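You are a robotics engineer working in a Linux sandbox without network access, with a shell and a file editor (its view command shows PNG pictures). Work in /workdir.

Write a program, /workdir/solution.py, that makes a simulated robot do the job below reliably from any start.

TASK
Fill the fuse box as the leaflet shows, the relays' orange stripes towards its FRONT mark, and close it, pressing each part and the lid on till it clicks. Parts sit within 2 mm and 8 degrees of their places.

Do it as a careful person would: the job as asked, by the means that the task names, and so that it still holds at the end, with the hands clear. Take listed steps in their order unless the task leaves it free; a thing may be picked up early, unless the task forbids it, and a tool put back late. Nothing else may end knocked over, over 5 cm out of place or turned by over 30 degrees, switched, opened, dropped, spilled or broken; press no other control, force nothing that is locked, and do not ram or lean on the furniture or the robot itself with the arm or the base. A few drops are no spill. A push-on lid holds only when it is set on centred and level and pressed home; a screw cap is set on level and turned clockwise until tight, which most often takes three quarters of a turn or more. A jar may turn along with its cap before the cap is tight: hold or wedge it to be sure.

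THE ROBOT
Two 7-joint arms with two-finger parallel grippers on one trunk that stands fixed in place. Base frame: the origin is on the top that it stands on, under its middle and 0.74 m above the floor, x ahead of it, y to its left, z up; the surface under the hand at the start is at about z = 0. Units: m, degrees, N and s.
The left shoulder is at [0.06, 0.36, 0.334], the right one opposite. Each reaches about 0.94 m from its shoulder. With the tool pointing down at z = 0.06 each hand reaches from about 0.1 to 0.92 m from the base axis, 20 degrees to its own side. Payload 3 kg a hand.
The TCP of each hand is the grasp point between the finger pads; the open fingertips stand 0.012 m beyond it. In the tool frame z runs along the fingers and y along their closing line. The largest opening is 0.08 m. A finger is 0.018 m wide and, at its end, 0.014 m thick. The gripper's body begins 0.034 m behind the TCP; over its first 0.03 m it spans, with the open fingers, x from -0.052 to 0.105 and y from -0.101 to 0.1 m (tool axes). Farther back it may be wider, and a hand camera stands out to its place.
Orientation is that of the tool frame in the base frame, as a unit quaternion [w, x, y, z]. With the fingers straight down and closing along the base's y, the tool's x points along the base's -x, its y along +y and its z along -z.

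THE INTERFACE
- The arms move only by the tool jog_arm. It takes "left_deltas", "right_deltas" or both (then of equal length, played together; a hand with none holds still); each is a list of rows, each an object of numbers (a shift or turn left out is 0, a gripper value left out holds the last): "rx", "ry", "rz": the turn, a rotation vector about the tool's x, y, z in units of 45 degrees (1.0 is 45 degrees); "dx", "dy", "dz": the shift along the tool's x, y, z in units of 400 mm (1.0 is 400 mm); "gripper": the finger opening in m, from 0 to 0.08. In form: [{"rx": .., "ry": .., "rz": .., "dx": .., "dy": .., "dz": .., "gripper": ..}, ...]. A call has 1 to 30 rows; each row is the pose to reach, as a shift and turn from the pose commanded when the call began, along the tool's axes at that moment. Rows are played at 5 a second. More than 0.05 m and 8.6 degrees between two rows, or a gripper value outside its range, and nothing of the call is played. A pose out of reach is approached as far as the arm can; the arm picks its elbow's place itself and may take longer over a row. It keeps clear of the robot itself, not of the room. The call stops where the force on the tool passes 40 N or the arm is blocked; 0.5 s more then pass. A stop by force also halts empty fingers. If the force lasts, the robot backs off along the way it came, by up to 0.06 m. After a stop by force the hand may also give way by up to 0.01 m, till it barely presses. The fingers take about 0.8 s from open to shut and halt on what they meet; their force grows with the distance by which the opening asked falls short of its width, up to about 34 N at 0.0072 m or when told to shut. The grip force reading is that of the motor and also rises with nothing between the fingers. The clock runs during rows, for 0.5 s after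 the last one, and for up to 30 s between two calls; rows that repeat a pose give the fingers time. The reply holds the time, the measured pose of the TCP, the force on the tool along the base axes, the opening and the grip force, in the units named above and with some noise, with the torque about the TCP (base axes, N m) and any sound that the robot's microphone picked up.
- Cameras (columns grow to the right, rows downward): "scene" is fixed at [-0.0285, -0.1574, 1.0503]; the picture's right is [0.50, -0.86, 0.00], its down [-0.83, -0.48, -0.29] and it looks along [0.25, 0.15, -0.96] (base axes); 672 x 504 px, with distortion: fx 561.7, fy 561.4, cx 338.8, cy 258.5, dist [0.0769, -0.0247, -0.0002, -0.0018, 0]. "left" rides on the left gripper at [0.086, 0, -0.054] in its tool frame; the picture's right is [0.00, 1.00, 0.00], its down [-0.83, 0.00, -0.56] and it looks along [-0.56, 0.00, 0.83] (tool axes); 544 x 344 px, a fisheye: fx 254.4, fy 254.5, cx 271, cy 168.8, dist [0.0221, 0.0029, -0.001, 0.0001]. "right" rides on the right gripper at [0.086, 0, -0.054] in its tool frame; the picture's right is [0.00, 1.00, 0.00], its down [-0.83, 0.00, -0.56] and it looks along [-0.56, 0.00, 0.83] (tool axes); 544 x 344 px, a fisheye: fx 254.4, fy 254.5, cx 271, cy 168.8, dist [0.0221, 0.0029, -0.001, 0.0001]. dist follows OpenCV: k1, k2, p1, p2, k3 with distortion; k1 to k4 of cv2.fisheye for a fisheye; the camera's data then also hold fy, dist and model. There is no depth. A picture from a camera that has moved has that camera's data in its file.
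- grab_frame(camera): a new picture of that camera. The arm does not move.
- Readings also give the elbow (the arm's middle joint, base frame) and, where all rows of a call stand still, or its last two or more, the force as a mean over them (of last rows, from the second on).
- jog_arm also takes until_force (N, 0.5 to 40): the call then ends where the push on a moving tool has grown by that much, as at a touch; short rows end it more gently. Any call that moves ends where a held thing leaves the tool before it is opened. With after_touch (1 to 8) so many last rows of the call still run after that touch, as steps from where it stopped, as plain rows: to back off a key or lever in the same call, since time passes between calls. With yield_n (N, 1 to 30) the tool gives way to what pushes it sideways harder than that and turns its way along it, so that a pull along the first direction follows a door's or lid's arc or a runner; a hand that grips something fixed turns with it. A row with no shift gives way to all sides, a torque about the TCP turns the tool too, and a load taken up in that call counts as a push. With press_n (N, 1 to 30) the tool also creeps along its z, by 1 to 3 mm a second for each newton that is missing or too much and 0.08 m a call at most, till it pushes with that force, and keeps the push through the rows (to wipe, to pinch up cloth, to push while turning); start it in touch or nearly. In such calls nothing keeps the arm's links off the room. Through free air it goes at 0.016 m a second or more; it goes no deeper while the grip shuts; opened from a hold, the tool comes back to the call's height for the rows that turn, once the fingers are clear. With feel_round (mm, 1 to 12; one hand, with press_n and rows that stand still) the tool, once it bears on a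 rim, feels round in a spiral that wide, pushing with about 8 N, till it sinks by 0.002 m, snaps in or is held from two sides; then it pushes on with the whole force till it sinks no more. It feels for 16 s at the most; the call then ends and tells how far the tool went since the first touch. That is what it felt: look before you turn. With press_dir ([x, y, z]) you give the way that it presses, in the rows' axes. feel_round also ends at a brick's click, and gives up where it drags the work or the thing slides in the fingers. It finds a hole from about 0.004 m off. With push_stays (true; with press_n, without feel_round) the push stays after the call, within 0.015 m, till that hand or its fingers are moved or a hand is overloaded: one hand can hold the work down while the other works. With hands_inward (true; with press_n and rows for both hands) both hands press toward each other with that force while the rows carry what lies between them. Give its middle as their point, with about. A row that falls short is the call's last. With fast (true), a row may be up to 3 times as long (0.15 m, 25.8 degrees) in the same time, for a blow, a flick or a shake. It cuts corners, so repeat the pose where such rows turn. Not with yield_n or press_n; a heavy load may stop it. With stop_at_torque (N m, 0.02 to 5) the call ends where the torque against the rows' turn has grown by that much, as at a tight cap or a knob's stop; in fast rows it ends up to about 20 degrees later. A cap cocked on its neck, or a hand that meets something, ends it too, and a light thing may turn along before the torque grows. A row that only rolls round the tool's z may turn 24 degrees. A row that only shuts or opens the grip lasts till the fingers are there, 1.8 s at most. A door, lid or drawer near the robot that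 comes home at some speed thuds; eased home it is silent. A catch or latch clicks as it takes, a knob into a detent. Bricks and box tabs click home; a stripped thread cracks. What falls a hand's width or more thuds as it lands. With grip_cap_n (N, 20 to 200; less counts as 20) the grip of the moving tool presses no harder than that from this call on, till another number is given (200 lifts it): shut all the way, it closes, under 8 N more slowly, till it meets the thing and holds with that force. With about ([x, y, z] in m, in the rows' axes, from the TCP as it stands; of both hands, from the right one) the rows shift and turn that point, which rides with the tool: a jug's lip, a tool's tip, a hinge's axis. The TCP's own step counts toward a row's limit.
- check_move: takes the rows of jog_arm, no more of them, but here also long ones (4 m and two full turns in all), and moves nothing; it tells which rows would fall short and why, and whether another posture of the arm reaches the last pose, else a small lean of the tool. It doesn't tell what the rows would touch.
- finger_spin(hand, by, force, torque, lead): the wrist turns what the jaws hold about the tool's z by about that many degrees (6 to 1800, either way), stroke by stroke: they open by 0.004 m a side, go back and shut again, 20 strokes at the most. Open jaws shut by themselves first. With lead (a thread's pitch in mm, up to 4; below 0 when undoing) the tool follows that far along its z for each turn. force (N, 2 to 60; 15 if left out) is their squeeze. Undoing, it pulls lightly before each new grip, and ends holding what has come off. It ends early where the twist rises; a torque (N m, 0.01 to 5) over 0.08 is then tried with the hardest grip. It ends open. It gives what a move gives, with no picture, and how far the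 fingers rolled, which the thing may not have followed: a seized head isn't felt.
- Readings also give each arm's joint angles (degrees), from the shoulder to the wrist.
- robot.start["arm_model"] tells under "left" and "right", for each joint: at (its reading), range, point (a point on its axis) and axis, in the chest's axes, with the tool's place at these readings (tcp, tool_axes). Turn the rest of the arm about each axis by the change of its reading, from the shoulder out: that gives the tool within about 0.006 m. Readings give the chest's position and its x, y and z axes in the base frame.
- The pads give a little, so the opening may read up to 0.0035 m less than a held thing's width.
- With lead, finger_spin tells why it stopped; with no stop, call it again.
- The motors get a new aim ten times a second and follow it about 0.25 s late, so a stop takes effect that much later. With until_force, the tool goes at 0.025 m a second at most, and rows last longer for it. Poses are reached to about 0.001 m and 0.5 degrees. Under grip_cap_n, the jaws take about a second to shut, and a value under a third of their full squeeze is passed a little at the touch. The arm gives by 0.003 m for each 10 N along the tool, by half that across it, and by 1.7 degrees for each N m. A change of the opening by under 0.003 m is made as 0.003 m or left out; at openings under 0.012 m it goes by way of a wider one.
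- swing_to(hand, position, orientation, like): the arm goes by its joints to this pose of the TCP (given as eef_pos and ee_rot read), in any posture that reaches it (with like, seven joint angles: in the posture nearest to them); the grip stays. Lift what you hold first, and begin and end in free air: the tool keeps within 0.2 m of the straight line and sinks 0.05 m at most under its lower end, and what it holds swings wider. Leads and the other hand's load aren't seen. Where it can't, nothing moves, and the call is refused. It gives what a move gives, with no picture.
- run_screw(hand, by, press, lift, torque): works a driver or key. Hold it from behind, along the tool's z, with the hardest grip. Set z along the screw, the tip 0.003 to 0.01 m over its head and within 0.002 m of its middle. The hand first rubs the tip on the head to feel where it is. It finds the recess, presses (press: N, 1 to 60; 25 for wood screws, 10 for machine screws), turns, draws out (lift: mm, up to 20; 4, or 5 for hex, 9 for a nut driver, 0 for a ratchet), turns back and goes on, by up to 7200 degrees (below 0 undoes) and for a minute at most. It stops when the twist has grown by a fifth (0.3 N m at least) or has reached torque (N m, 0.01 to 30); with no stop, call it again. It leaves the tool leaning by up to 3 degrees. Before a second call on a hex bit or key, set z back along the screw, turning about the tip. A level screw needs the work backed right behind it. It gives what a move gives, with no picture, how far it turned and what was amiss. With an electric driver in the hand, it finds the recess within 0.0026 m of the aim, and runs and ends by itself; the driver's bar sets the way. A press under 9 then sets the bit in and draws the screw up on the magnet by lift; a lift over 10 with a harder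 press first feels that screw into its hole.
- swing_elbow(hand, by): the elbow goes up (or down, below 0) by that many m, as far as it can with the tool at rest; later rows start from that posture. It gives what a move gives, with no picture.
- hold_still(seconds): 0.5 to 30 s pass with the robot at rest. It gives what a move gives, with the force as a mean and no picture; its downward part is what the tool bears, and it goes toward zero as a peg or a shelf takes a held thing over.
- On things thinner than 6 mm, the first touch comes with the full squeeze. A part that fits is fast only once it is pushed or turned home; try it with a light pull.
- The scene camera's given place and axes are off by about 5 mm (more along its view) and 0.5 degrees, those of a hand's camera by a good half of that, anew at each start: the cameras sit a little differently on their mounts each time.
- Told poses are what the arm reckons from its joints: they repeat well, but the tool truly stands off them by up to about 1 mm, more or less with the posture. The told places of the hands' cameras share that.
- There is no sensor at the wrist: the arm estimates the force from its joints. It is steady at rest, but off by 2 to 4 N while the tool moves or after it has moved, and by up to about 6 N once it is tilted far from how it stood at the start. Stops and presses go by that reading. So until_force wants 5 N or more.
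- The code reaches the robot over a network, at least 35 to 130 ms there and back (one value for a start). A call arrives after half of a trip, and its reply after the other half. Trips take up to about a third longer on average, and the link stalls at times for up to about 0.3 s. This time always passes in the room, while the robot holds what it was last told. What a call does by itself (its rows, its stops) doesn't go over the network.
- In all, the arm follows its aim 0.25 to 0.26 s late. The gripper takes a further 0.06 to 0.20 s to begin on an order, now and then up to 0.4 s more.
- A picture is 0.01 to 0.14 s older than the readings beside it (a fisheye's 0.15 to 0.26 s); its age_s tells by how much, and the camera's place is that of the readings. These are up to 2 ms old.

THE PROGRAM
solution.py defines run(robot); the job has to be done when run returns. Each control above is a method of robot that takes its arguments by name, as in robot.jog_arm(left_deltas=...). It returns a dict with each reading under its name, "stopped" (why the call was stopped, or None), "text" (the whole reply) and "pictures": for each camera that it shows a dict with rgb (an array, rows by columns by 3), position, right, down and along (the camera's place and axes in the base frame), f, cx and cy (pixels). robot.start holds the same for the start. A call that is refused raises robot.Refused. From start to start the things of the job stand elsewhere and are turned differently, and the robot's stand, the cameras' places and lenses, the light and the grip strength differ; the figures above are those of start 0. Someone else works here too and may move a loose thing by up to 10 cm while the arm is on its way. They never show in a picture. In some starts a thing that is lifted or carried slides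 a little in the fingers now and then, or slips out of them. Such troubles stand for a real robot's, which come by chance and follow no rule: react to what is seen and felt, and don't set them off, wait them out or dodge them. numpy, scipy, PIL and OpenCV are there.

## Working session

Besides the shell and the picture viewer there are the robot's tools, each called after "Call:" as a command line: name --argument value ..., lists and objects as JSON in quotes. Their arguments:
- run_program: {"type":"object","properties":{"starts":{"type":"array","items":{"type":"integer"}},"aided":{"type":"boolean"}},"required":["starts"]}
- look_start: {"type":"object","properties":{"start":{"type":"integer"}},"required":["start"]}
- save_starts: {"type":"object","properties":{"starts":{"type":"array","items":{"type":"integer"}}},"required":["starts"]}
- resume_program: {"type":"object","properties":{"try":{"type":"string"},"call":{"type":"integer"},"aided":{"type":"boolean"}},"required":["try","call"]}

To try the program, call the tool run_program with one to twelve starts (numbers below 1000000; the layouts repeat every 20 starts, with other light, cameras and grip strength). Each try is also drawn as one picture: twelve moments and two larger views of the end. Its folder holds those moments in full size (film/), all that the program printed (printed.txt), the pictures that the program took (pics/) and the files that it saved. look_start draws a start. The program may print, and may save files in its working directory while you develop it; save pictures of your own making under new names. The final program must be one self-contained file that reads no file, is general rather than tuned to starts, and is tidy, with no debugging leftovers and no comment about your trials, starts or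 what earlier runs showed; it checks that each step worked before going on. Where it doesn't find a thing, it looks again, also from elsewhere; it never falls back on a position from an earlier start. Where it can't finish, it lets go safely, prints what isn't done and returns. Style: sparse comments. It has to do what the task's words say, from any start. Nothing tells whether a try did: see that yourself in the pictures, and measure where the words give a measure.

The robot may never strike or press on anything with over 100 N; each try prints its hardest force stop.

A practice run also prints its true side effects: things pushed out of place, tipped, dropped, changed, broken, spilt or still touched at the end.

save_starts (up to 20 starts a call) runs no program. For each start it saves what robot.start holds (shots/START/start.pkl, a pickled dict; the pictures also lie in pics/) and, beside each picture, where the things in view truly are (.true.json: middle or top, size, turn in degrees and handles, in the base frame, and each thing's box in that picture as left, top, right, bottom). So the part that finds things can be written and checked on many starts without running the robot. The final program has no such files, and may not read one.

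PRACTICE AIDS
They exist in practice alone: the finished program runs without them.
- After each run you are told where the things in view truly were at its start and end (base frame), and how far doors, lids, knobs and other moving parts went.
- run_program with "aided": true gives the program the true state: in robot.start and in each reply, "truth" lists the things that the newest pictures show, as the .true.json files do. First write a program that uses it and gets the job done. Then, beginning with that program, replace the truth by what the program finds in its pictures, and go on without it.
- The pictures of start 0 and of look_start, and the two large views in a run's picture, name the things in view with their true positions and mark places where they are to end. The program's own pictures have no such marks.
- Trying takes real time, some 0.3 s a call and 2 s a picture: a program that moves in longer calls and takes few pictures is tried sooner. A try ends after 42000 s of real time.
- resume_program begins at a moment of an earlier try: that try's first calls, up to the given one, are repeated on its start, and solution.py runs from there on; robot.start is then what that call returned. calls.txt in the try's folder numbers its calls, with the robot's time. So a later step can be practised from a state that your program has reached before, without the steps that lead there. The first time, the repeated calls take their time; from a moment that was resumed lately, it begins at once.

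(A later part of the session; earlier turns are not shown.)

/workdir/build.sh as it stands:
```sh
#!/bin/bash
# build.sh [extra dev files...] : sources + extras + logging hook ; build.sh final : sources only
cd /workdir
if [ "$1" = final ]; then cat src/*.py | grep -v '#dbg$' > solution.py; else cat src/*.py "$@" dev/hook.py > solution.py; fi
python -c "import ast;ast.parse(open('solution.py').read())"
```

Call:
resume_program --try "056_start555" --call 601

```text
start 555: the program ran to its end; ended at 1082 s after 10 calls; force stops 0; side effects: fb blade7 is still touched; picture: runs/060_start555/film.png
truly, at the start (base frame, m): black cube relay middle [0.297, 0.225, 0.031], turned -90.0 degrees; grey cube relay middle [0.347, 0.231, 0.031], turned 8.0 degrees; black cube relay middle [0.227, 0.225, 0.031], turned -90.0 degrees; blue micro relay middle [0.367, 0.158, 0.031], turned -90.0 degrees; white micro relay middle [0.227, 0.158, 0.031], turned -90.0 degrees; blue micro relay middle [0.297, 0.158, 0.031], turned -90.0 degrees; green cartridge fuse middle [0.432, -0.192, 0.023], turned -90.0 degrees; pink cartridge fuse middle [0.382, -0.17, 0.023], turned -90.0 degrees; yellow cartridge fuse middle [0.432, -0.238, 0.023], turned -90.0 degrees; blue cartridge fuse middle [0.382, -0.26, 0.023], turned -90.0 degrees; red cartridge fuse middle [0.382, -0.215, 0.023], turned -90.0 degrees; red blade fuse middle [0.302, -0.198, 0.023], turned -90.0 degrees; blue blade fuse middle [0.227, -0.234, 0.023], turned -90.0 degrees; orange blade fuse middle [0.302, -0.27, 0.023], turned -90.0 degrees; yellow blade fuse middle [0.227, -0.162, 0.023], turned -90.0 degrees; red blade fuse middle [0.227, -0.27, 0.023], turned -90.0 degrees
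truly, at the end (base frame, m): black cube relay middle [0.297, 0.075, 0.045], turned -90.0 degrees; grey cube relay middle [0.297, 0.031, 0.045], turned -90.0 degrees; black cube relay middle [0.297, -0.013, 0.045], turned -90.0 degrees; blue micro relay middle [0.297, -0.105, 0.045], turned -90.0 degrees; white micro relay middle [0.297, -0.077, 0.045], turned -90.0 degrees; blue micro relay middle [0.297, -0.049, 0.045], turned -90.0 degrees; green cartridge fuse middle [0.256, 0.076, 0.052], turned -90.0 degrees; pink cartridge fuse middle [0.256, 0.032, 0.052], turned -90.0 degrees; yellow cartridge fuse middle [0.256, -0.011, 0.052], turned -90.0 degrees; blue cartridge fuse middle [0.256, -0.054, 0.052], turned -89.0 degrees; red cartridge fuse middle [0.256, -0.097, 0.052], turned -90.0 degrees; red blade fuse middle [0.218, 0.084, 0.049], turned -90.0 degrees; blue blade fuse middle [0.218, 0.057, 0.049], turned -90.0 degrees; orange blade fuse middle [0.218, 0.03, 0.049], turned -90.0 degrees; yellow blade fuse middle [0.218, 0.003, 0.049], turned -90.0 degrees; red blade fuse middle [0.218, -0.024, 0.049], turned -90.0 degrees
ASTRAY 14 [ 239.4029507  -483.11484996  577.54993916] [ 209.64408483 -326.96874652  622.4102438 ]
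jog_arm 15 [0.4154, 0.0302, 0.1396] [0.6, 30.8, 41.0, 116.7, 9.9, 60.5, 17.3] [0.2751, -0.3039, 0.5739] 0.0178 None
swing_elbow 0 [0.4154, 0.0305, 0.14] [30.9, 24.3, 8.8, 115.6, 26.8, 64.8, 5.5] [0.2288, -0.2441, 0.5891] 0.0178 None
jog_arm 18 [0.409, -0.0971, 0.1898] [0.4, 13.4, 13.1, 137.6, 63.7, 79.9, -105.3] [0.211, -0.3401, 0.6231] 0.0178 None
jog_arm 7 [0.3596, -0.016, 0.158] [7.2, 16.6, 19.6, 140.2, 74.9, 70.2, -108.4] [0.22, -0.3119, 0.615] 0.0178 None
jog_arm 8 [0.421, -0.1173, 0.1981] [-1.5, 13.2, 11.9, 136.1, 61.0, 82.3, -104.6] [0.2111, -0.3469, 0.6229] 0.0178 None
jog_arm 10 [0.4655, -0.1925, 0.2495] [-1.2, 2.9, 7.9, 130.9, 39.4, 79.5, -67.4] [0.1578, -0.3509, 0.6459] 0.0178 None
swing_to 0 [0.5348, -0.3604, 0.4298] [-0.6, -15.5, 0.5, 121.1, 0.1, 74.4, 0.1] [0.0551, -0.359, 0.661] 0.0178 None
jog_arm 2 [0.5349, -0.36, 0.4306] [-0.5, -15.5, 0.4, 121.0, 0.1, 74.6, -0.5] [0.0551, -0.359, 0.661] 0.0178 None
```

```bash
cd /workdir && cp dev/solution_final_056.py solution.py && cat src/g_find.py && cat src/c_parts.py
```

```text
# ---------------------------------------------------------------- taking stock

ZONES = ((10, -215), (150, -205), (42, 200))
LID_REST = Pose((155, 0, 52))


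class Stock(Planner):
    """Keeps track of where each part lies."""

    def __init__(self, robot):
        super().__init__(robot)
        self.parts = leaflet_plan()
        self.lid = self.parts[-1]

    def floors(self, part):
        floors = [BOARD] + [Solid.standing(*holder.pose.p[:2], 10, 10, 0, floor) for _, holder, floor in HOLDERS]
        shell = self.lid.solids(self.where(self.lid))[1:] if self.lid.pose and part is not self.lid else []
        return [s.placed(self.kit) for s in floors] + [s.placed(self.box) for s in BOX] + shell

    def sights(self, views, part, more=()):
        things = self.obstacles(but=part) + [s.placed(self.box) for s in PRINT] + list(more)
        return [Sight(view, things) for view in views]

    def views_from(self, choices):
        """A picture for each list of poses, where an arm can take one of them."""
        shots, views = list(filter(None, map(self.easiest, choices))), []
        busy = max(self.arms, key=lambda arm: arm.pose.gap(arm.home)[0])
        for arm, pose in sorted(shots, key=lambda shot: shot[0] is not busy):
            with suppress(Setback):
                views.append(self.look_from(arm, pose))
        return views

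    def views_around(self, spots, height=120):
        """Pictures of each spot from as many of four sides as the arms can reach."""
        shifts = ((0, 0, 0), (50, 0, 0), (50, 60, 0), (50, -60, 0), (100, 0, 0))
        return self.views_from([self.upright(x, y, height, side + yaw) @ Pose(shift)
                                for shift in shifts for yaw in (0, 30, -30)]
                               for x, y in spots for side in (-90, 0, 90, 180))

    def check_box(self):
        """Look from above for where the box and the board are now."""
        for yaw in (0, 90, -90, 180):
            for view in self.views_from([[self.upright(20, 0, 180, yaw)]]):
                for guess in (self.box, find_box(view)):
                    box, count = fit_labels(view, guess, leeway=(8, 8, 1, 0.1, 0.1, 2))
                    print("box", count, box.p - self.box.p, box.p - self.kit.p)  #dbg
                    if count > 6:
                        self.box = levelled(box)
                        return self.follow_board(view)

    def follow_board(self, view):
        sights = self.sights([view], None)
        starts = [self.box] + [self.kit] * int(self.kit.gap(self.box)[0] < 4)
        fits = [snap(FITTINGS, start, sights, (2, 2, 0.02, 0.02, 0.02, 1)) for start in starts]
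        print("board", [(round(s), (self.kit.inv @ k).p) for s, k in fits])  #dbg
        self.kit = levelled(max(fits, key=lambda fit: fit[0])[1])

    def survey(self):
        """Find the parts that stand in the holders, then those that lie about."""
        self.lid.pose = LID_REST
        views = self.views_around(ZONES)
        self.read_holders(views)
        for part in self.parts:
            if not part.pose:
                self.find(part, views, (40, 0), (210, 380))

    def read_holders(self, views):
        sights, guesses = self.sights(views, None), []
        for kind, holder, floor in HOLDERS:
            pose = Pose((*holder.pose.p[:2], floor + kind.height))
            near = nearest(sights, self.kit @ pose.p)
            guesses += [(part.quality(self.kit @ pose, near), part, pose) for part in self.parts if part.kind is kind]
        for quality, part, pose in sorted(guesses, key=lambda guess: -guess[0]):
            if quality > -0.3 and not part.pose and all(other.pose is not pose for other in self.parts):
                part.pose = pose

    def find(self, part, views, middle, reach):
        """Search the pictures for the part within a reach of a point of the kit's plan; its last pose is favoured."""
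        sights, floors, guesses = self.sights(views, part), self.floors(part), []
        for spot in likely_spots(part, sights, floors, self.kit @ (*middle, 0), reach):
            if near := nearest(sights, spot + 8 * Z):
                guesses.append((*resting_pose(part, near, floors, spot), near))
        if part.pose and (near := nearest(sights, self.where(part).p)):
            score, pose = part.settle(part.right_end_up(self.where(part), near), near, ROOM[:1])
            guesses.append((1.1 * score, pose, near))
        found = [(score, part.right_end_up(part.snap(pose, near, (1, 1, 1, 2, 2, 2)), near))
                 for score, pose, near in guesses if part.quality(pose, near) > 0.25]
        part.pose = self.at_rest(part, max(found, key=lambda f: f[0])[1]) if found else None
        print("find", part.name, len(views), [round(f[0]) for f in found], part.pose and (part.pose.p, part.pose.R[:, 2], part.pose.R[:, 0]))  #dbg
        return bool(found)

    def at_rest(self, part, pose):
        """A measured pose in the kit's frame; what lies nearly flat lies quite flat."""
        flat = laid_flat(part.kind, pose, self.floors(part))
        off, skew = pose.gap(flat)
        return self.kit.inv @ (flat if off < 2.5 and skew < 6 else pose)

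    def search(self, part):
        """Look for a part round where it was last, then all over the table."""
        if part.pose:
            pose, last = self.kit @ part.pose, (part.pose @ part.kind.body.pose.p)[:2]
            views = self.views_around([last])
            if self.find(part, views, last, (110, 110)):
                return
            with suppress(Setback):
                part.pose = self.at_rest(part, self.measure(part, pose, self.sights(views, part), least=0.15))
                return
        wide = self.views_around([(60, -190), (60, 190), (20, 0)], 230)
        for spot in likely_spots(part, self.sights(wide, part), self.floors(part), self.kit @ (40, 0, 0), (300, 480)):
            spot = (self.kit.inv @ spot)[:2]
            if self.find(part, self.views_around([spot]), spot, (50, 50)):
                return
        raise Setback(f"the {part.name} is nowhere to be seen")

    def measure(self, part, pose, sights, flat=False, least=0.1):
        """The part's exact pose from close pictures, given one that is nearly right; flat, it keeps its height."""
        if not sights:
            raise Setback(f"no picture shows the {part.name}")
        middle, free = part.kind.body.pose.p, np.where(flat, (1, 1, 0.02, 0.02, 0.02, 1), 1)
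        rough = part.fit(pose, sights, ROOM[:1], free * (1.5, 1.5, 0.7, 1, 1, 3), 2)[1]
        near = rough if pose.gap(rough)[1] > 6 else pose + (rough @ middle - pose @ middle)
        fine = part.snap(near, sights, (free.reshape(2, 3) @ pose.R ** 2).ravel() * (1, 1, 1, 2, 2, 2))
        quality = part.quality(fine, sights)
        print("measure", part.name, "flat" * int(flat), "q%.2f" % quality, "rough", (rough.p - pose.p).round(1), turn_of(rough.R @ pose.R.T).round(1), "fine", (fine.p - pose.p).round(1), turn_of(fine.R @ pose.R.T).round(1))  #dbg
        off, skew = pose.gap(fine)
        if quality < least or off > 6 or skew > (12 if flat else 25):
            raise Setback(f"the {part.name} is not where it was seen")
        return fine


# ---------------------------------------------------------------- colours

# Hue in degrees, least and most saturation.
TINTS = {"neutral": (90, 0, 0.02), "board": (172, 0.06, 0.09), "wood": (68, 0.07, 0.1),
         "pink": (10, 0.11, 0.3), "red": (34, 0.2, 1), "amber": (57, 0.16, 1),
         "yellow": (81, 0.19, 1), "green": (160, 0.19, 1), "blue": (249, 0.14, 1)}
LIGHT = ("neutral", "grey", "white", "label")
AMBER = ("amber", "orange", "brown", "brass")
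LOOKALIKES = {**dict.fromkeys(LIGHT, LIGHT + ("black", "box")), **dict.fromkeys(AMBER, AMBER),
              **dict.fromkeys(("grey", "white"), LIGHT + ("black",)), "black": ("black", "box")}


def white_balance(views, kit):
    """The gains that take out a camera's colour cast, judged by the board on both sides of the box."""
    board = kit @ grid(range(-70, 215, 6), np.r_[-265:-125:6, 125:265:6], [BOARD_TOP]).reshape(-1, 3)
    box = [solid.placed(kit) for solid in BOX]
    seen = np.concatenate([sample(view.rgb, view.project(board[None]))[0, view.sees(board, box)] for view in views]) + 4
    return (0.29, 0.39, 0.32) / np.median(seen / seen.sum(1, keepdims=True), 0)


def colour_maps(rgb, on_board, on_box):
    """For each colour, how much each pixel speaks for it; -1 to 1 is packed into a byte."""
    def gap(chroma, name):
        hue, least, most = TINTS[name]
        turned = chroma * np.complex64(np.exp(-1j * np.radians(hue)))
        return np.abs(turned - np.clip(turned.real, least, most)) + (on_board & (name == "wood"))

    smooth = cv2.GaussianBlur(rgb, (0, 0), 0.7) + 4
    red, green, blue = np.moveaxis(smooth, -1, 0)
    chroma = 0.707 * (red - green) + 0.408j * (red + green - 2 * blue)
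    total, value = smooth.sum(-1), smooth.max(-1)
    board, wood = (gap(chroma / total, name) < 0.03 for name in ("board", "wood"))
    ground = np.float32((board | wood) & (value > 0.5 * np.median(value))) + 1e-6
    lit = ground * value / (1 + 0.4 * wood)
    light = (cv2.blur(lit, (71, 71)) + 0.05 * lit.sum() / ground.sum()) / (cv2.blur(ground, (71, 71)) + 0.05)
    # Glare adds white but takes no colour away, so bright pixels are not scaled down.
    chroma /= np.where(on_board, np.minimum(total, 2.8 * light), total)
    gaps = {name: gap(chroma, name) for name in TINTS}
    best, second = np.partition(list(gaps.values()), 1, axis=0)[:2]
    maps = {name: np.tanh((np.where(g > best, best, second) - g) / 0.025) for name, g in gaps.items()}

    if on_box.any():
        sheen = np.where(on_box, value, np.median(value[on_box])).clip(0, 255).astype(np.uint8)
        light = np.where(on_box, 3.6 * cv2.medianBlur(sheen, 101), light)

    def brighter(share):
        return np.tanh(np.log(value / light / share) / 0.25)

    maps["black"] = np.maximum(np.minimum(maps["neutral"], -brighter(0.7)),
                               np.minimum(np.maximum(maps["neutral"], maps["board"]), -brighter(0.35)))
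    maps["grey"] = maps["white"] = np.minimum(maps["neutral"], brighter(0.4))
    maps["brown"] = np.minimum(maps["amber"], -brighter(1.4))
    maps["orange"] = np.minimum(maps["amber"], np.maximum(brighter(0.8), 0.4))
    maps["warm"] = ~on_board * (np.minimum(gaps["wood"], gaps["amber"]) == best)
    maps["label"] = np.maximum(maps["neutral"], np.minimum(maps["board"], 0))
    maps["brass"] = np.maximum(np.maximum(maps["amber"], maps["yellow"]), -0.25)
    return {name: np.uint8(127 * m + 127.5) for name, m in maps.items()}


def read_map(packed, pixels):
    return sample(packed, pixels) / 127 - 1


class Sight:
    """A view together with the known things that hide parts in it or look like them."""

    def __init__(self, view, things):
        self.view, self.maps = view, {}
        self.depth = np.full(view.grey.shape, 2000, np.float32)
        self.shows = np.full(view.grey.shape, -1, np.int16)
        self.things = list(things) + view.hand
        rays = view.all_rays
        for index, solid in enumerate(self.things):
            way, radius = solid.pose.p - view.pose.p, norm(solid.half)
            cone = np.sqrt(way @ way - radius ** 2) if way @ way > radius ** 2 else -np.inf
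            near = np.nonzero(rays @ way > cone)
            depth = solid.entry(view.pose.p, rays[near])
            front = depth < self.depth[near]
            near = near[0][front], near[1][front]
            self.depth[near], self.shows[near] = depth[front], index
        self.depth[~view.covers(view.all_pixels)] = 0
        on_board = self.showing(lambda colour: colour not in ("wood", None))
        on_box = self.showing(lambda colour: colour == "box")
        self.colours = colour_maps(view.rgb, cv2.erode(on_board, np.ones((5, 5))) > 0, on_box > 0)

    def showing(self, test):
        return np.array([test(thing.colour) for thing in self.things] + [False], np.uint8)[self.shows]

    def evidence(self, colour, pixels):
        """Where a known thing explains the colour, it says nothing for a part."""
        if colour not in self.maps:
            alike = self.showing(lambda other: other is None or other in LOOKALIKES.get(colour, [colour]))
            self.maps[colour] = np.minimum(self.colours[colour], 254 - 127 * cv2.dilate(alike, np.ones((3, 3))))
        return read_map(self.maps[colour], pixels)

    def look_up(self, points):
        pixels = self.view.project(points).astype(np.float32)
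        depth = cv2.remap(self.depth, pixels[..., 0], pixels[..., 1], cv2.INTER_NEAREST)
        return pixels, norm(points - self.view.pose.p) < depth + 1.5


# ---------------------------------------------------------------- the parts
# Part frame: origin in the middle of the top face, z out of it, a relay's stripe towards -x.

class Kind:
    """A shape: body, pins and the mark on its top.

    The fingers take it bite deep. Less than entry above its place, it is inside its socket.
    """

    def __init__(self, name, size, bite, entry, mark, pins=(), depth=0, metal=None):
        self.name, self.size, self.bite, self.entry = name, np.array(size, float), bite, entry
        self.body = Solid.standing(0, 0, *size[:2], -size[2], 0)
        self.pins = [Solid.standing(*plan, -size[2] - depth, -size[2], metal) for plan in pins]
        self.corners = np.concatenate([solid.corners() for solid in [self.body] + self.pins])
        self.height = -self.corners[:, 2].min()
        self.mark = Solid.standing(mark[0], 0, *mark[1:3], -0.01, 0.01, mark[3])
        self.keyed = mark[0] != 0
        body, mark = self.body.dots(np.cbrt(self.size.prod()) / 8), self.mark.dots(1.2)
        self.skins = [(None, body[self.mark.distance(body[:, :3]) > 0.5])]
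        if self.mark.colour:
            core = 1 if self.keyed else 0.75  # a label's rim blurs into the body's colour
            self.skins.append((self.mark.colour, mark[mark[:, 5] > 0] * (core, core, 1, 1, 1, 1, 2)))
        if self.pins:
            self.skins.append((metal, np.concatenate([pin.dots(pin.half.max() / 4) for pin in self.pins])))


CUBE = Kind("cube relay", (28, 28, 25), 9, 10, (-10.8, 3.4, 24.5, "amber"),
            [(-8.3, 0, 6.3, 0.8), (0, -8.3, 6.3, 0.8), (0, 8.3, 6.3, 0.8), (8.3, 0, 0.8, 6.3)], 11, "brass")
MICRO = Kind("micro relay", (22, 15, 25), 9, 10, (-7.8, 3, 11, "amber"),
             [(-6, -4.5, 4.8, 0.8), (-6, 4.5, 4.8, 0.8), (1.3, 0, 0.8, 6.3), (8, 0, 0.8, 6.3)], 11, "brass")
CARTRIDGE = Kind("cartridge fuse", (12, 14, 22), 8, 7.5, (0, 7.5, 11.5, "label"))
BLADE = Kind("blade fuse", (19, 5, 12), 6, 7, (0, 6, 4, None), [(x, 0, 5.2, 0.8) for x in (-4.6, 4.6)], 7, "neutral")
# The lid's handle is its body; the clear shell says nothing in a picture.
LID = Kind("lid", (14, 56, 15), 10.5, 2.5, (0, 1, 1, None), [(0, 0, 129, 223)], 25, "white")
LID.skins = LID.skins[:1]
RATING_LABEL = grid(range(-2, 3), range(-4, 5), [0]).reshape(1, -1, 3)

# The holders on the board: the kind that each takes, its outside, and the height of its floor.
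HOLDERS = [(kind, Solid.standing(*spot, length, width, BOARD_TOP, top, "white"), floor)
           for kind, length, width, top, floor, spots in (
               (CUBE, 37, 37, 24.5, 13, product((-28, 42, 112), [235])),
               (MICRO, 29, 26.5, 24.5, 13, product((-28, 42, 112), [168])),
               (CARTRIDGE, 22.5, 24.5, 17, 12, ((127, -160), (127, -205), (127, -250), (177, -182), (177, -228))),
               (BLADE, 28, 14, 20.3, 13.5, product((-28, 47), (-152, -188, -224, -260))))
           for spot in spots]
FITTINGS = CRADLE + [holder for _, holder, _ in HOLDERS]


class Part:
    """A part, its place in the box's frame, and where it was last seen in the kit's frame."""

    def __init__(self, kind, colour, place):
        self.kind, self.colour, self.place = kind, colour, Pose(place)
        self.name, self.depth = f"{colour} {kind.name}", BOX_TOP + kind.height - place[2]
        self.pose, self.home, self.failed = None, False, []
        self.places = [self.place @ Pose(R=turn(Z, yaw)) for yaw in (0, 180)[:2 - kind.keyed]]

    def solids(self, pose):
        return [self.kind.body.placed(pose, self.colour)] + [pin.placed(pose) for pin in self.kind.pins]

    def rate(self, p, R, sights, thin=1, marks=True):
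        return agreement(self.kind, self.colour, p, R, sights, thin, marks)[0]

    def quality(self, pose, sights):
        """From -1 to 1, how well the pictures bear out this pose."""
        score, area = agreement(self.kind, self.colour, pose.p[None], pose.R[None], sights)
        return score[0] / (area[0] + 150)

    def plain_top(self, pose, sights):
        """The picture area with the body's colour where a cartridge's label should be, less that without."""
        area = 0
        for sight in sights:
            eye = pose.inv @ sight.view.pose.p
            pixels, visible = sight.look_up(pose @ RATING_LABEL)
            scale = max(eye[2] / norm(eye) - 0.2, 0) * 250 ** 2 / (eye @ eye)
            area += scale * np.sum(visible * read_map(sight.colours[self.colour], pixels))
        return area

    def right_end_up(self, pose, sights):
        """The pose, with top and foot swapped where the label or the pins are seen at the other end."""
        centre, axis = self.kind.body.pose, X if abs(pose.R[2, 0]) > abs(pose.R[2, 1]) else Y
        swapped = pose @ centre @ Pose(R=turn(axis, 180)) @ centre.inv
        print("ends", self.name, *["%.0f/%.2f" % (self.plain_top(q, sights), self.quality(q, sights)) for q in (pose, swapped)])  #dbg
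        if self.kind is CARTRIDGE:
            wrong = self.plain_top(pose, sights) > self.plain_top(swapped, sights) + 10
        else:
            wrong = abs(pose.R[2, 2]) < 0.3 and self.quality(swapped, sights) > self.quality(pose, sights) + 0.15
        return swapped if wrong else pose

    def right_way_round(self, pose, sights):
        """The pose turned about its z so that the stripe is where the pictures show it."""
        yaws = range(0, 360, 90 if self.kind is CUBE else 180 if self.kind.keyed else 360)
        poses = [pose @ Pose(R=turn(Z, yaw)) for yaw in yaws]
        scores = [self.quality(turned, sights) + 0.02 * (turned is poses[0]) for turned in poses]
        if len(poses) > 1: print("stripe", np.array(scores))  #dbg
        return poses[np.argmax(scores)]

    def snap(self, pose, sights, leeway):
        kind = self.kind
        marked = [kind.mark] * bool(kind.mark.colour) + kind.pins * (not kind.keyed)
        ways = (np.array(leeway[:3]) > 0.5) * (sights[-1].view.pose.R.T[:2] @ pose.R)
        starts = [pose] + [pose @ Pose(step * way / norm(way)) for way in ways for step in (-1.2, 1.2)]
        return max((snap([kind.body] + marked, start, sights, leeway) for start in starts), key=lambda f: f[0])[1]

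    def fit(self, pose, sights, floors, spread, thin=1, marks=True):
        def rate(p, R):
            corners = self.kind.corners @ R.transpose(0, 2, 1) + p[:, None]
            sunk = floor_under(corners.mean(1), floors) - corners[..., 2].min(1)
            return self.rate(p, R, sights, thin, marks) - 40 * np.maximum(sunk, 0) ** 2

        return climb(rate, pose, spread, self.kind.body.pose.p)

    def settle(self, pose, sights, floors):
        return self.fit(pose, sights, floors, (2, 2, 1.2, 2, 2, 3), 2)


def leaflet_plan():
    """The parts in the leaflet's order; each row runs from the left to the right."""
    rows = ((CUBE, "black grey black", 41.5, (86.2, 42.2, -1.8), 63),
            (MICRO, "blue white blue", 41.5, (-37.8, -65.8, -93.8), 63),
            (CARTRIDGE, "green pink yellow blue red", 0.4, (86.4, 43.2, 0, -43.2, -86.4), 63),
            (BLADE, "red blue orange yellow red green brown blue", -37.5, np.arange(94.5, -95, -27), 58),
            (LID, "black", 0, [0], 83.5))
    return [Part(kind, colour, (x, y, top))
            for kind, colours, x, ys, top in rows for colour, y in zip(colours.split(), ys)]


def agreement(kind, colour, p, R, sights, thin=1, marks=True):
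    """For many poses: the picture area for the part less that against it, and their sum."""
    score, area = np.zeros((2, len(p)))
    for sight in sights:
        eye = np.einsum("bi,bij->bj", sight.view.pose.p - p, R)
        for shade, dots in kind.skins[:None if marks else 1]:
            dots = dots[::thin]
            rays = eye[:, None] - dots[:, :3]
            reach = norm(rays)
            weight = np.maximum((rays * dots[:, 3:6]).sum(-1), 0) * dots[:, 6] * thin * 250 ** 2 / reach ** 3
            if shade and dots[0, 2] < -1:
                weight *= np.isinf(kind.body.entry(dots[:, :3], rays))
            pixels, visible = sight.look_up(dots[:, :3] @ R.transpose(0, 2, 1) + p[:, None])
            weight *= visible
            if not shade and colour in ("black", "grey", "white"):
                # The upright faces of a colourless part take on the table's tint.
                weight *= 1 - 0.85 * (np.abs(R[:, 2] @ dots[:, 3:6].T) < 0.7) * read_map(sight.colours["warm"], pixels)
            evidence = weight * sight.evidence(shade or colour, pixels)
            score += evidence.sum(1)
            area += np.abs(evidence).sum(1)
    return score, area


def climb(rate, pose, spread, centre, rounds=7):
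    """Random search for the best-rated pose near a given one."""
    rng, mean, spread = np.random.default_rng(0), np.zeros(6), np.array(spread, float)
    for _ in range(rounds):
        moves = mean + spread * rng.normal(size=(70, 6))
        moves[0] = mean
        R = turn(moves[:, 3:], 1) @ pose.R
        p = pose @ centre + moves[:, :3] - R @ centre
        scores = rate(p, R)
        elite = moves[np.argsort(-scores)[:10]]
        mean, spread = elite.mean(0), 0.45 * spread + 0.55 * elite.std(0)
    best = scores.argmax()
    return scores[best], Pose(p[best], R[best])


def outline(body, view):
    """Points on the visible edges of a cuboid, in its own frame, and the edges' directions."""
    eye, points, ways = body.pose.inv @ view.pose.p, [np.zeros((0, 3))], [np.zeros((0, 3))]
    for way in np.eye(3):
        for corner in grid(*[(0,) if along else (-1, 1) for along in way]).reshape(-1, 3):
            if np.any(eye * corner > body.half) and (body.half[2] > 0.1 or corner[2] > 0):
                ends = view.project(body.pose @ ((corner + [way, -way]) * body.half))
                count = int(min(norm(ends[0] - ends[1]) / 5, 12))
                shares = (np.arange(count) + 0.5) / max(count, 1) * 1.7 - 0.85
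                points.append((corner + shares[:, None] * way) * body.half)
                ways.append(np.tile(way, (count, 1)))
    return np.concatenate(points), np.concatenate(ways)


def find_edges(view, points, ways, reach):
    """The nearest strong edge across each point: its pixel, its normal and its weight."""
    pixels = view.project(points)
    along = view.project(points + 0.1 * ways) - pixels
    along /= norm(along)[:, None]
    across, steps = along[:, ::-1] * (1, -1), np.arange(-reach - 1, reach + 1.01, 0.25)
    strip = (pixels[:, None, None] + steps[:, None, None] * across[:, None, None]
             + np.arange(-2, 3)[:, None] * along[:, None, None])
    light = (sample(view.rgb, strip, cv2.INTER_CUBIC).mean(2).clip(0) + 6) ** 1.6
    profile = light / (3 * light.mean(1, keepdims=True) ** 0.7)
    slope, steps = norm(profile[:, 6:] - profile[:, :-6]), steps[4:-4]
    before, here, after = slope[:, :-2], slope[:, 1:-1], slope[:, 2:]
    strength = (here > before) * (here >= after) * here * np.exp(-(steps / reach) ** 2)
    shifts = steps + 0.125 * (before - after) / np.minimum(before - 2 * here + after, -1e-6)
    shift = np.clip(shifts[np.arange(len(points)), strength.argmax(1)], -reach, reach)
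    return pixels + shift[:, None] * across, across, np.minimum(strength.max(1), 1)


def snap(solids, pose, sights, leeway):
    """Refine a pose by laying the edges of its cuboids on those in the pictures; gives a score too."""
    move = np.zeros(6)
    for reach in (3, 2, 1.5):
        edges, now = [], pose.nudged(move)
        for sight, solid in product(sights, solids):
            points, ways = outline(solid.placed(now), sight.view)
            if len(points):
                points = solid.pose @ points
                visible = sight.look_up((now @ points)[None])[1][0]
                if solid is not solids[0]:
                    rays = now.inv @ sight.view.pose.p - points
                    visible &= np.isinf(solids[0].entry(points + 0.002 * rays, rays))
                pixels, across, weight = find_edges(sight.view, now @ points, ways @ now.R.T, reach)
                edges.append((sight.view, points, pixels, across * (weight * visible)[:, None]))

        def misses(v):
            at = pose.nudged(v)
            return np.concatenate([((view.project(at @ points) - pixels) * across).sum(1)
                                   for view, points, pixels, across in edges])

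        for _ in range(4):
            off = misses(move)
            slopes = np.array([misses(move + 0.01 * step) - off for step in np.eye(6)]) / 0.01
            trust, stiff = 1 / (0.25 + (2 * off / reach) ** 2), 1 / np.square(leeway)
            move -= np.linalg.solve(slopes * trust @ slopes.T + np.diag(stiff), slopes * trust @ off + stiff * move)
    weights = np.concatenate([norm(across) for *_, across in edges])
    return weights @ np.exp(-(misses(move) / (weights + 1e-9)) ** 2), pose.nudged(move)


# ---------------------------------------------------------------- searching

def floor_under(points, floors):
    """The height of the highest of the level solids under each point."""
    tops = [np.where(np.all(np.abs(s.pose.inv @ points)[..., :2] < s.half[:2], -1), s.pose.p[2] + s.half[2], 0)
            for s in floors]
    return np.max(tops, 0)


def laid_flat(kind, pose, floors):
    """The nearest pose in which the part lies flat on the floor under it."""
    up, middle = pose.R[2], pose @ kind.body.pose.p
    axis = np.sign(up) * (np.abs(up) == np.abs(up).max())
    R = Rotation.align_vectors([Z], [pose.R @ axis])[0].as_matrix() @ pose.R
    flat = Pose(middle - R @ kind.body.pose.p, R)
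    return flat + Z * (floor_under(middle, floors) - (flat @ kind.corners)[:, 2].min())


def likely_spots(part, sights, floors, middle, reach):
    """Where several pictures agree on the part's colour."""
    plan = middle * (1, 1, 0) + grid(*[np.arange(-r, r + 1, 2) for r in reach], [0])[:, :, 0]
    plan[..., 2] = floor_under(plan, floors)
    kind, layers = part.kind, []
    for height in (kind.size.min() / 2, kind.height - kind.size[2] / 2):
        total, count = np.zeros((2,) + plan.shape[:2])
        for sight in sights:
            pixels, visible = sight.look_up(plan + height * Z)
            weight = visible * (200 / norm(plan - sight.view.pose.p)) ** 2
            total += weight * sight.evidence(part.colour, pixels)
            count += weight
        layers.append(cv2.GaussianBlur(np.maximum(total / (count + 0.7), 0), (0, 0), kind.size.mean() / 8))
    votes, spots = np.max(layers, 0), []
    while len(spots) < 4 and votes.max() > 0.1:
        spots.append(plan.reshape(-1, 3)[votes.argmax()])
        votes[norm(plan[..., :2] - spots[-1][:2]) < kind.size.max()] = 0
    return spots


def nearest(sights, point, count=6):
    seeing = [sight for sight in sights if sight.view.sees(point[None])[0]]
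    return sorted(seeing, key=lambda sight: norm(sight.view.pose.p - point))[:count]


def resting_pose(part, sights, floors, spot):
    """The score and pose of the part at rest near a spot: the shape decides, then the marks."""
    kind, found = part.kind, []
    offsets = np.arange(-2, 3) * kind.size.max() / 7
    trials = grid(offsets, offsets, [0, 6, 12.5], np.arange(0, 180, 15)).reshape(-1, 4)
    for attitude in [np.eye(3)] + [turn(X, 180), turn(X, 90), turn(Y, 90)] * (kind is not LID):
        R = turn(trials[:, 3:] * Z, 1) @ attitude
        p = (spot + trials[:, :3] - R @ kind.body.pose.p) * (1, 1, 0)
        p[:, 2] = floor_under(p + R @ kind.body.pose.p, floors) + trials[:, 2] - (kind.corners @ attitude[2]).min()
        best = part.rate(p, R, sights, 6, marks=False).argmax()
        found.append(part.fit(Pose(p[best], R[best]), sights, floors, (2, 2, 1.5, 3, 3, 7), 3, marks=False))
    return found[0] if kind is LID else best_lookalike(part, max(found, key=lambda f: f[0])[1], sights, floors)


def best_lookalike(part, pose, sights, floors):
    """Of the poses that fill about the same space as this one, the best with its score."""
    kind, centre, found = part.kind, part.kind.body.pose, []
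    for R in Rotation.create_group("O").as_matrix().round():
        twin = not kind.keyed and R[:, 0] @ (4, 2, 1) < 0
        if not twin and np.abs(np.abs(R) @ kind.size - kind.size).max() < 3.5:
            found.append(pose @ centre @ Pose(R=R) @ centre.inv)
    scores = part.rate(np.array([f.p for f in found]), np.array([f.R for f in found]), sights)
    return max((part.settle(found[i], sights, floors) for i in np.argsort(-scores)[:6]), key=lambda f: f[0])
```

```bash
cd /workdir && ./build.sh final && diff dev/solution_final_056.py solution.py; awk 'length>120' solution.py | wc -l; python -m pyflakes solution.py 2>&1 | head; grep -n "dbg\|open(" solution.py; md5sum solution.py; cp solution.py dev/solution_final_061.py; rm -rf dev/src_backup_061; cp -r src dev/src_backup_061; df -h /workdir | tail -1; free -m | head -2
```

```text
803a804,822
>     def correction(self, q, p, R, wish):
>         """How far the tool is from each pose, and the joint step nearest to the wished one that closes the gap."""
>         at, facing, points, axes = self.forward(q)
>         spin = Rotation.from_matrix(R @ facing.transpose(0, 2, 1)).as_rotvec()
>         error = np.c_[p - at, 300 * spin]
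>         J = np.concatenate([np.cross(axes, at[:, None] - points), 300 * axes], 2)
>         inverse = J @ np.linalg.inv(J.transpose(0, 2, 1) @ J + 100 * np.eye(6))
>         return norm(error), wish + np.einsum("bij,bj->bi", inverse, error - np.einsum("bi,bij->bj", wish, J))
> 
>     def follow(self, q, poses):
>         """The joint angles at each pose when the arm is jogged through them, moving its joints least."""
>         track = [q[None]]
>         for pose, _ in product(poses, range(3)):
>             track.append(track[-1] + self.correction(track[-1], pose.p, pose.R, np.zeros((1, 7)))[1])
>         return np.concatenate(track[3::3])
> 
>     def elbows(self, q):
>         return self.forward(q)[2][:, 3]
> 
815,821c834,835
<             at, facing, points, axes = self.forward(q)
<             spin = Rotation.from_matrix(R @ facing.transpose(0, 2, 1)).as_rotvec()
<             error = np.c_[p - at, 300 * spin][..., None]
<             J = np.concatenate([np.cross(axes, at[:, None] - points), 300 * axes], 2)
<             inverse = J @ np.linalg.inv(J.transpose(0, 2, 1) @ J + 100 * np.eye(6))
<             ease = (-0.25 * self.crowding(q) - q * (0, 0, 0.3, 0, 0.06, 0, 0))[..., None] * (count < 38)
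<             step = (ease + inverse @ (error - J.transpose(0, 2, 1) @ ease))[..., 0]
---
>             ease = (-0.25 * self.crowding(q) - q * (0, 0, 0.3, 0, 0.06, 0, 0)) * (count < 38)
>             error, step = self.correction(q, p, R, ease)
827c841
<         return q, np.where((norm(error[..., 0]) < 1) & (crowding.max(1) < 0.8), strain, np.inf)
---
>         return q, np.where((error < 1) & (crowding.max(1) < 0.8), strain, np.inf)
936,937c950,951
<         upright = self.chain.forward(self.chain.solve([self.aim])[0])[2][0, 3]
<         if norm(self.chain.forward(self.joints[None])[2][0, 3] - upright) > slack:
---
>         elbow, upright = self.chain.elbows(np.r_[[self.joints], self.chain.solve([self.aim])[0]])
>         if norm(elbow - upright) > slack:
1110a1125,1128
>         while (half := len(path) // 2) and self.strays(arm, path + [end]):
>             arm.move(path[half], grip=grip, via=path[:half])
>             path = path[half + 1:]
>             arm.raise_elbow(slack=25)
1113a1132,1136
> 
>     def strays(self, arm, path):
>         """Whether the elbow would drift towards a wall on this path."""
>         elbows, upright = map(arm.chain.elbows, (arm.chain.follow(arm.joints, path), arm.chain.solve(path)[0]))
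>         return np.any((norm(elbows - upright) > 40) & ~self.off_walls(elbows, 180))
0
python3.13: No module named pyflakes
447a2ced77c209a407b54736a1824f3d  solution.py
/dev/vda        252G  2.8G   79G   4% /
               total        used        free      shared  buff/cache   available
Mem:            3987         445        3481          13         328        3541
```

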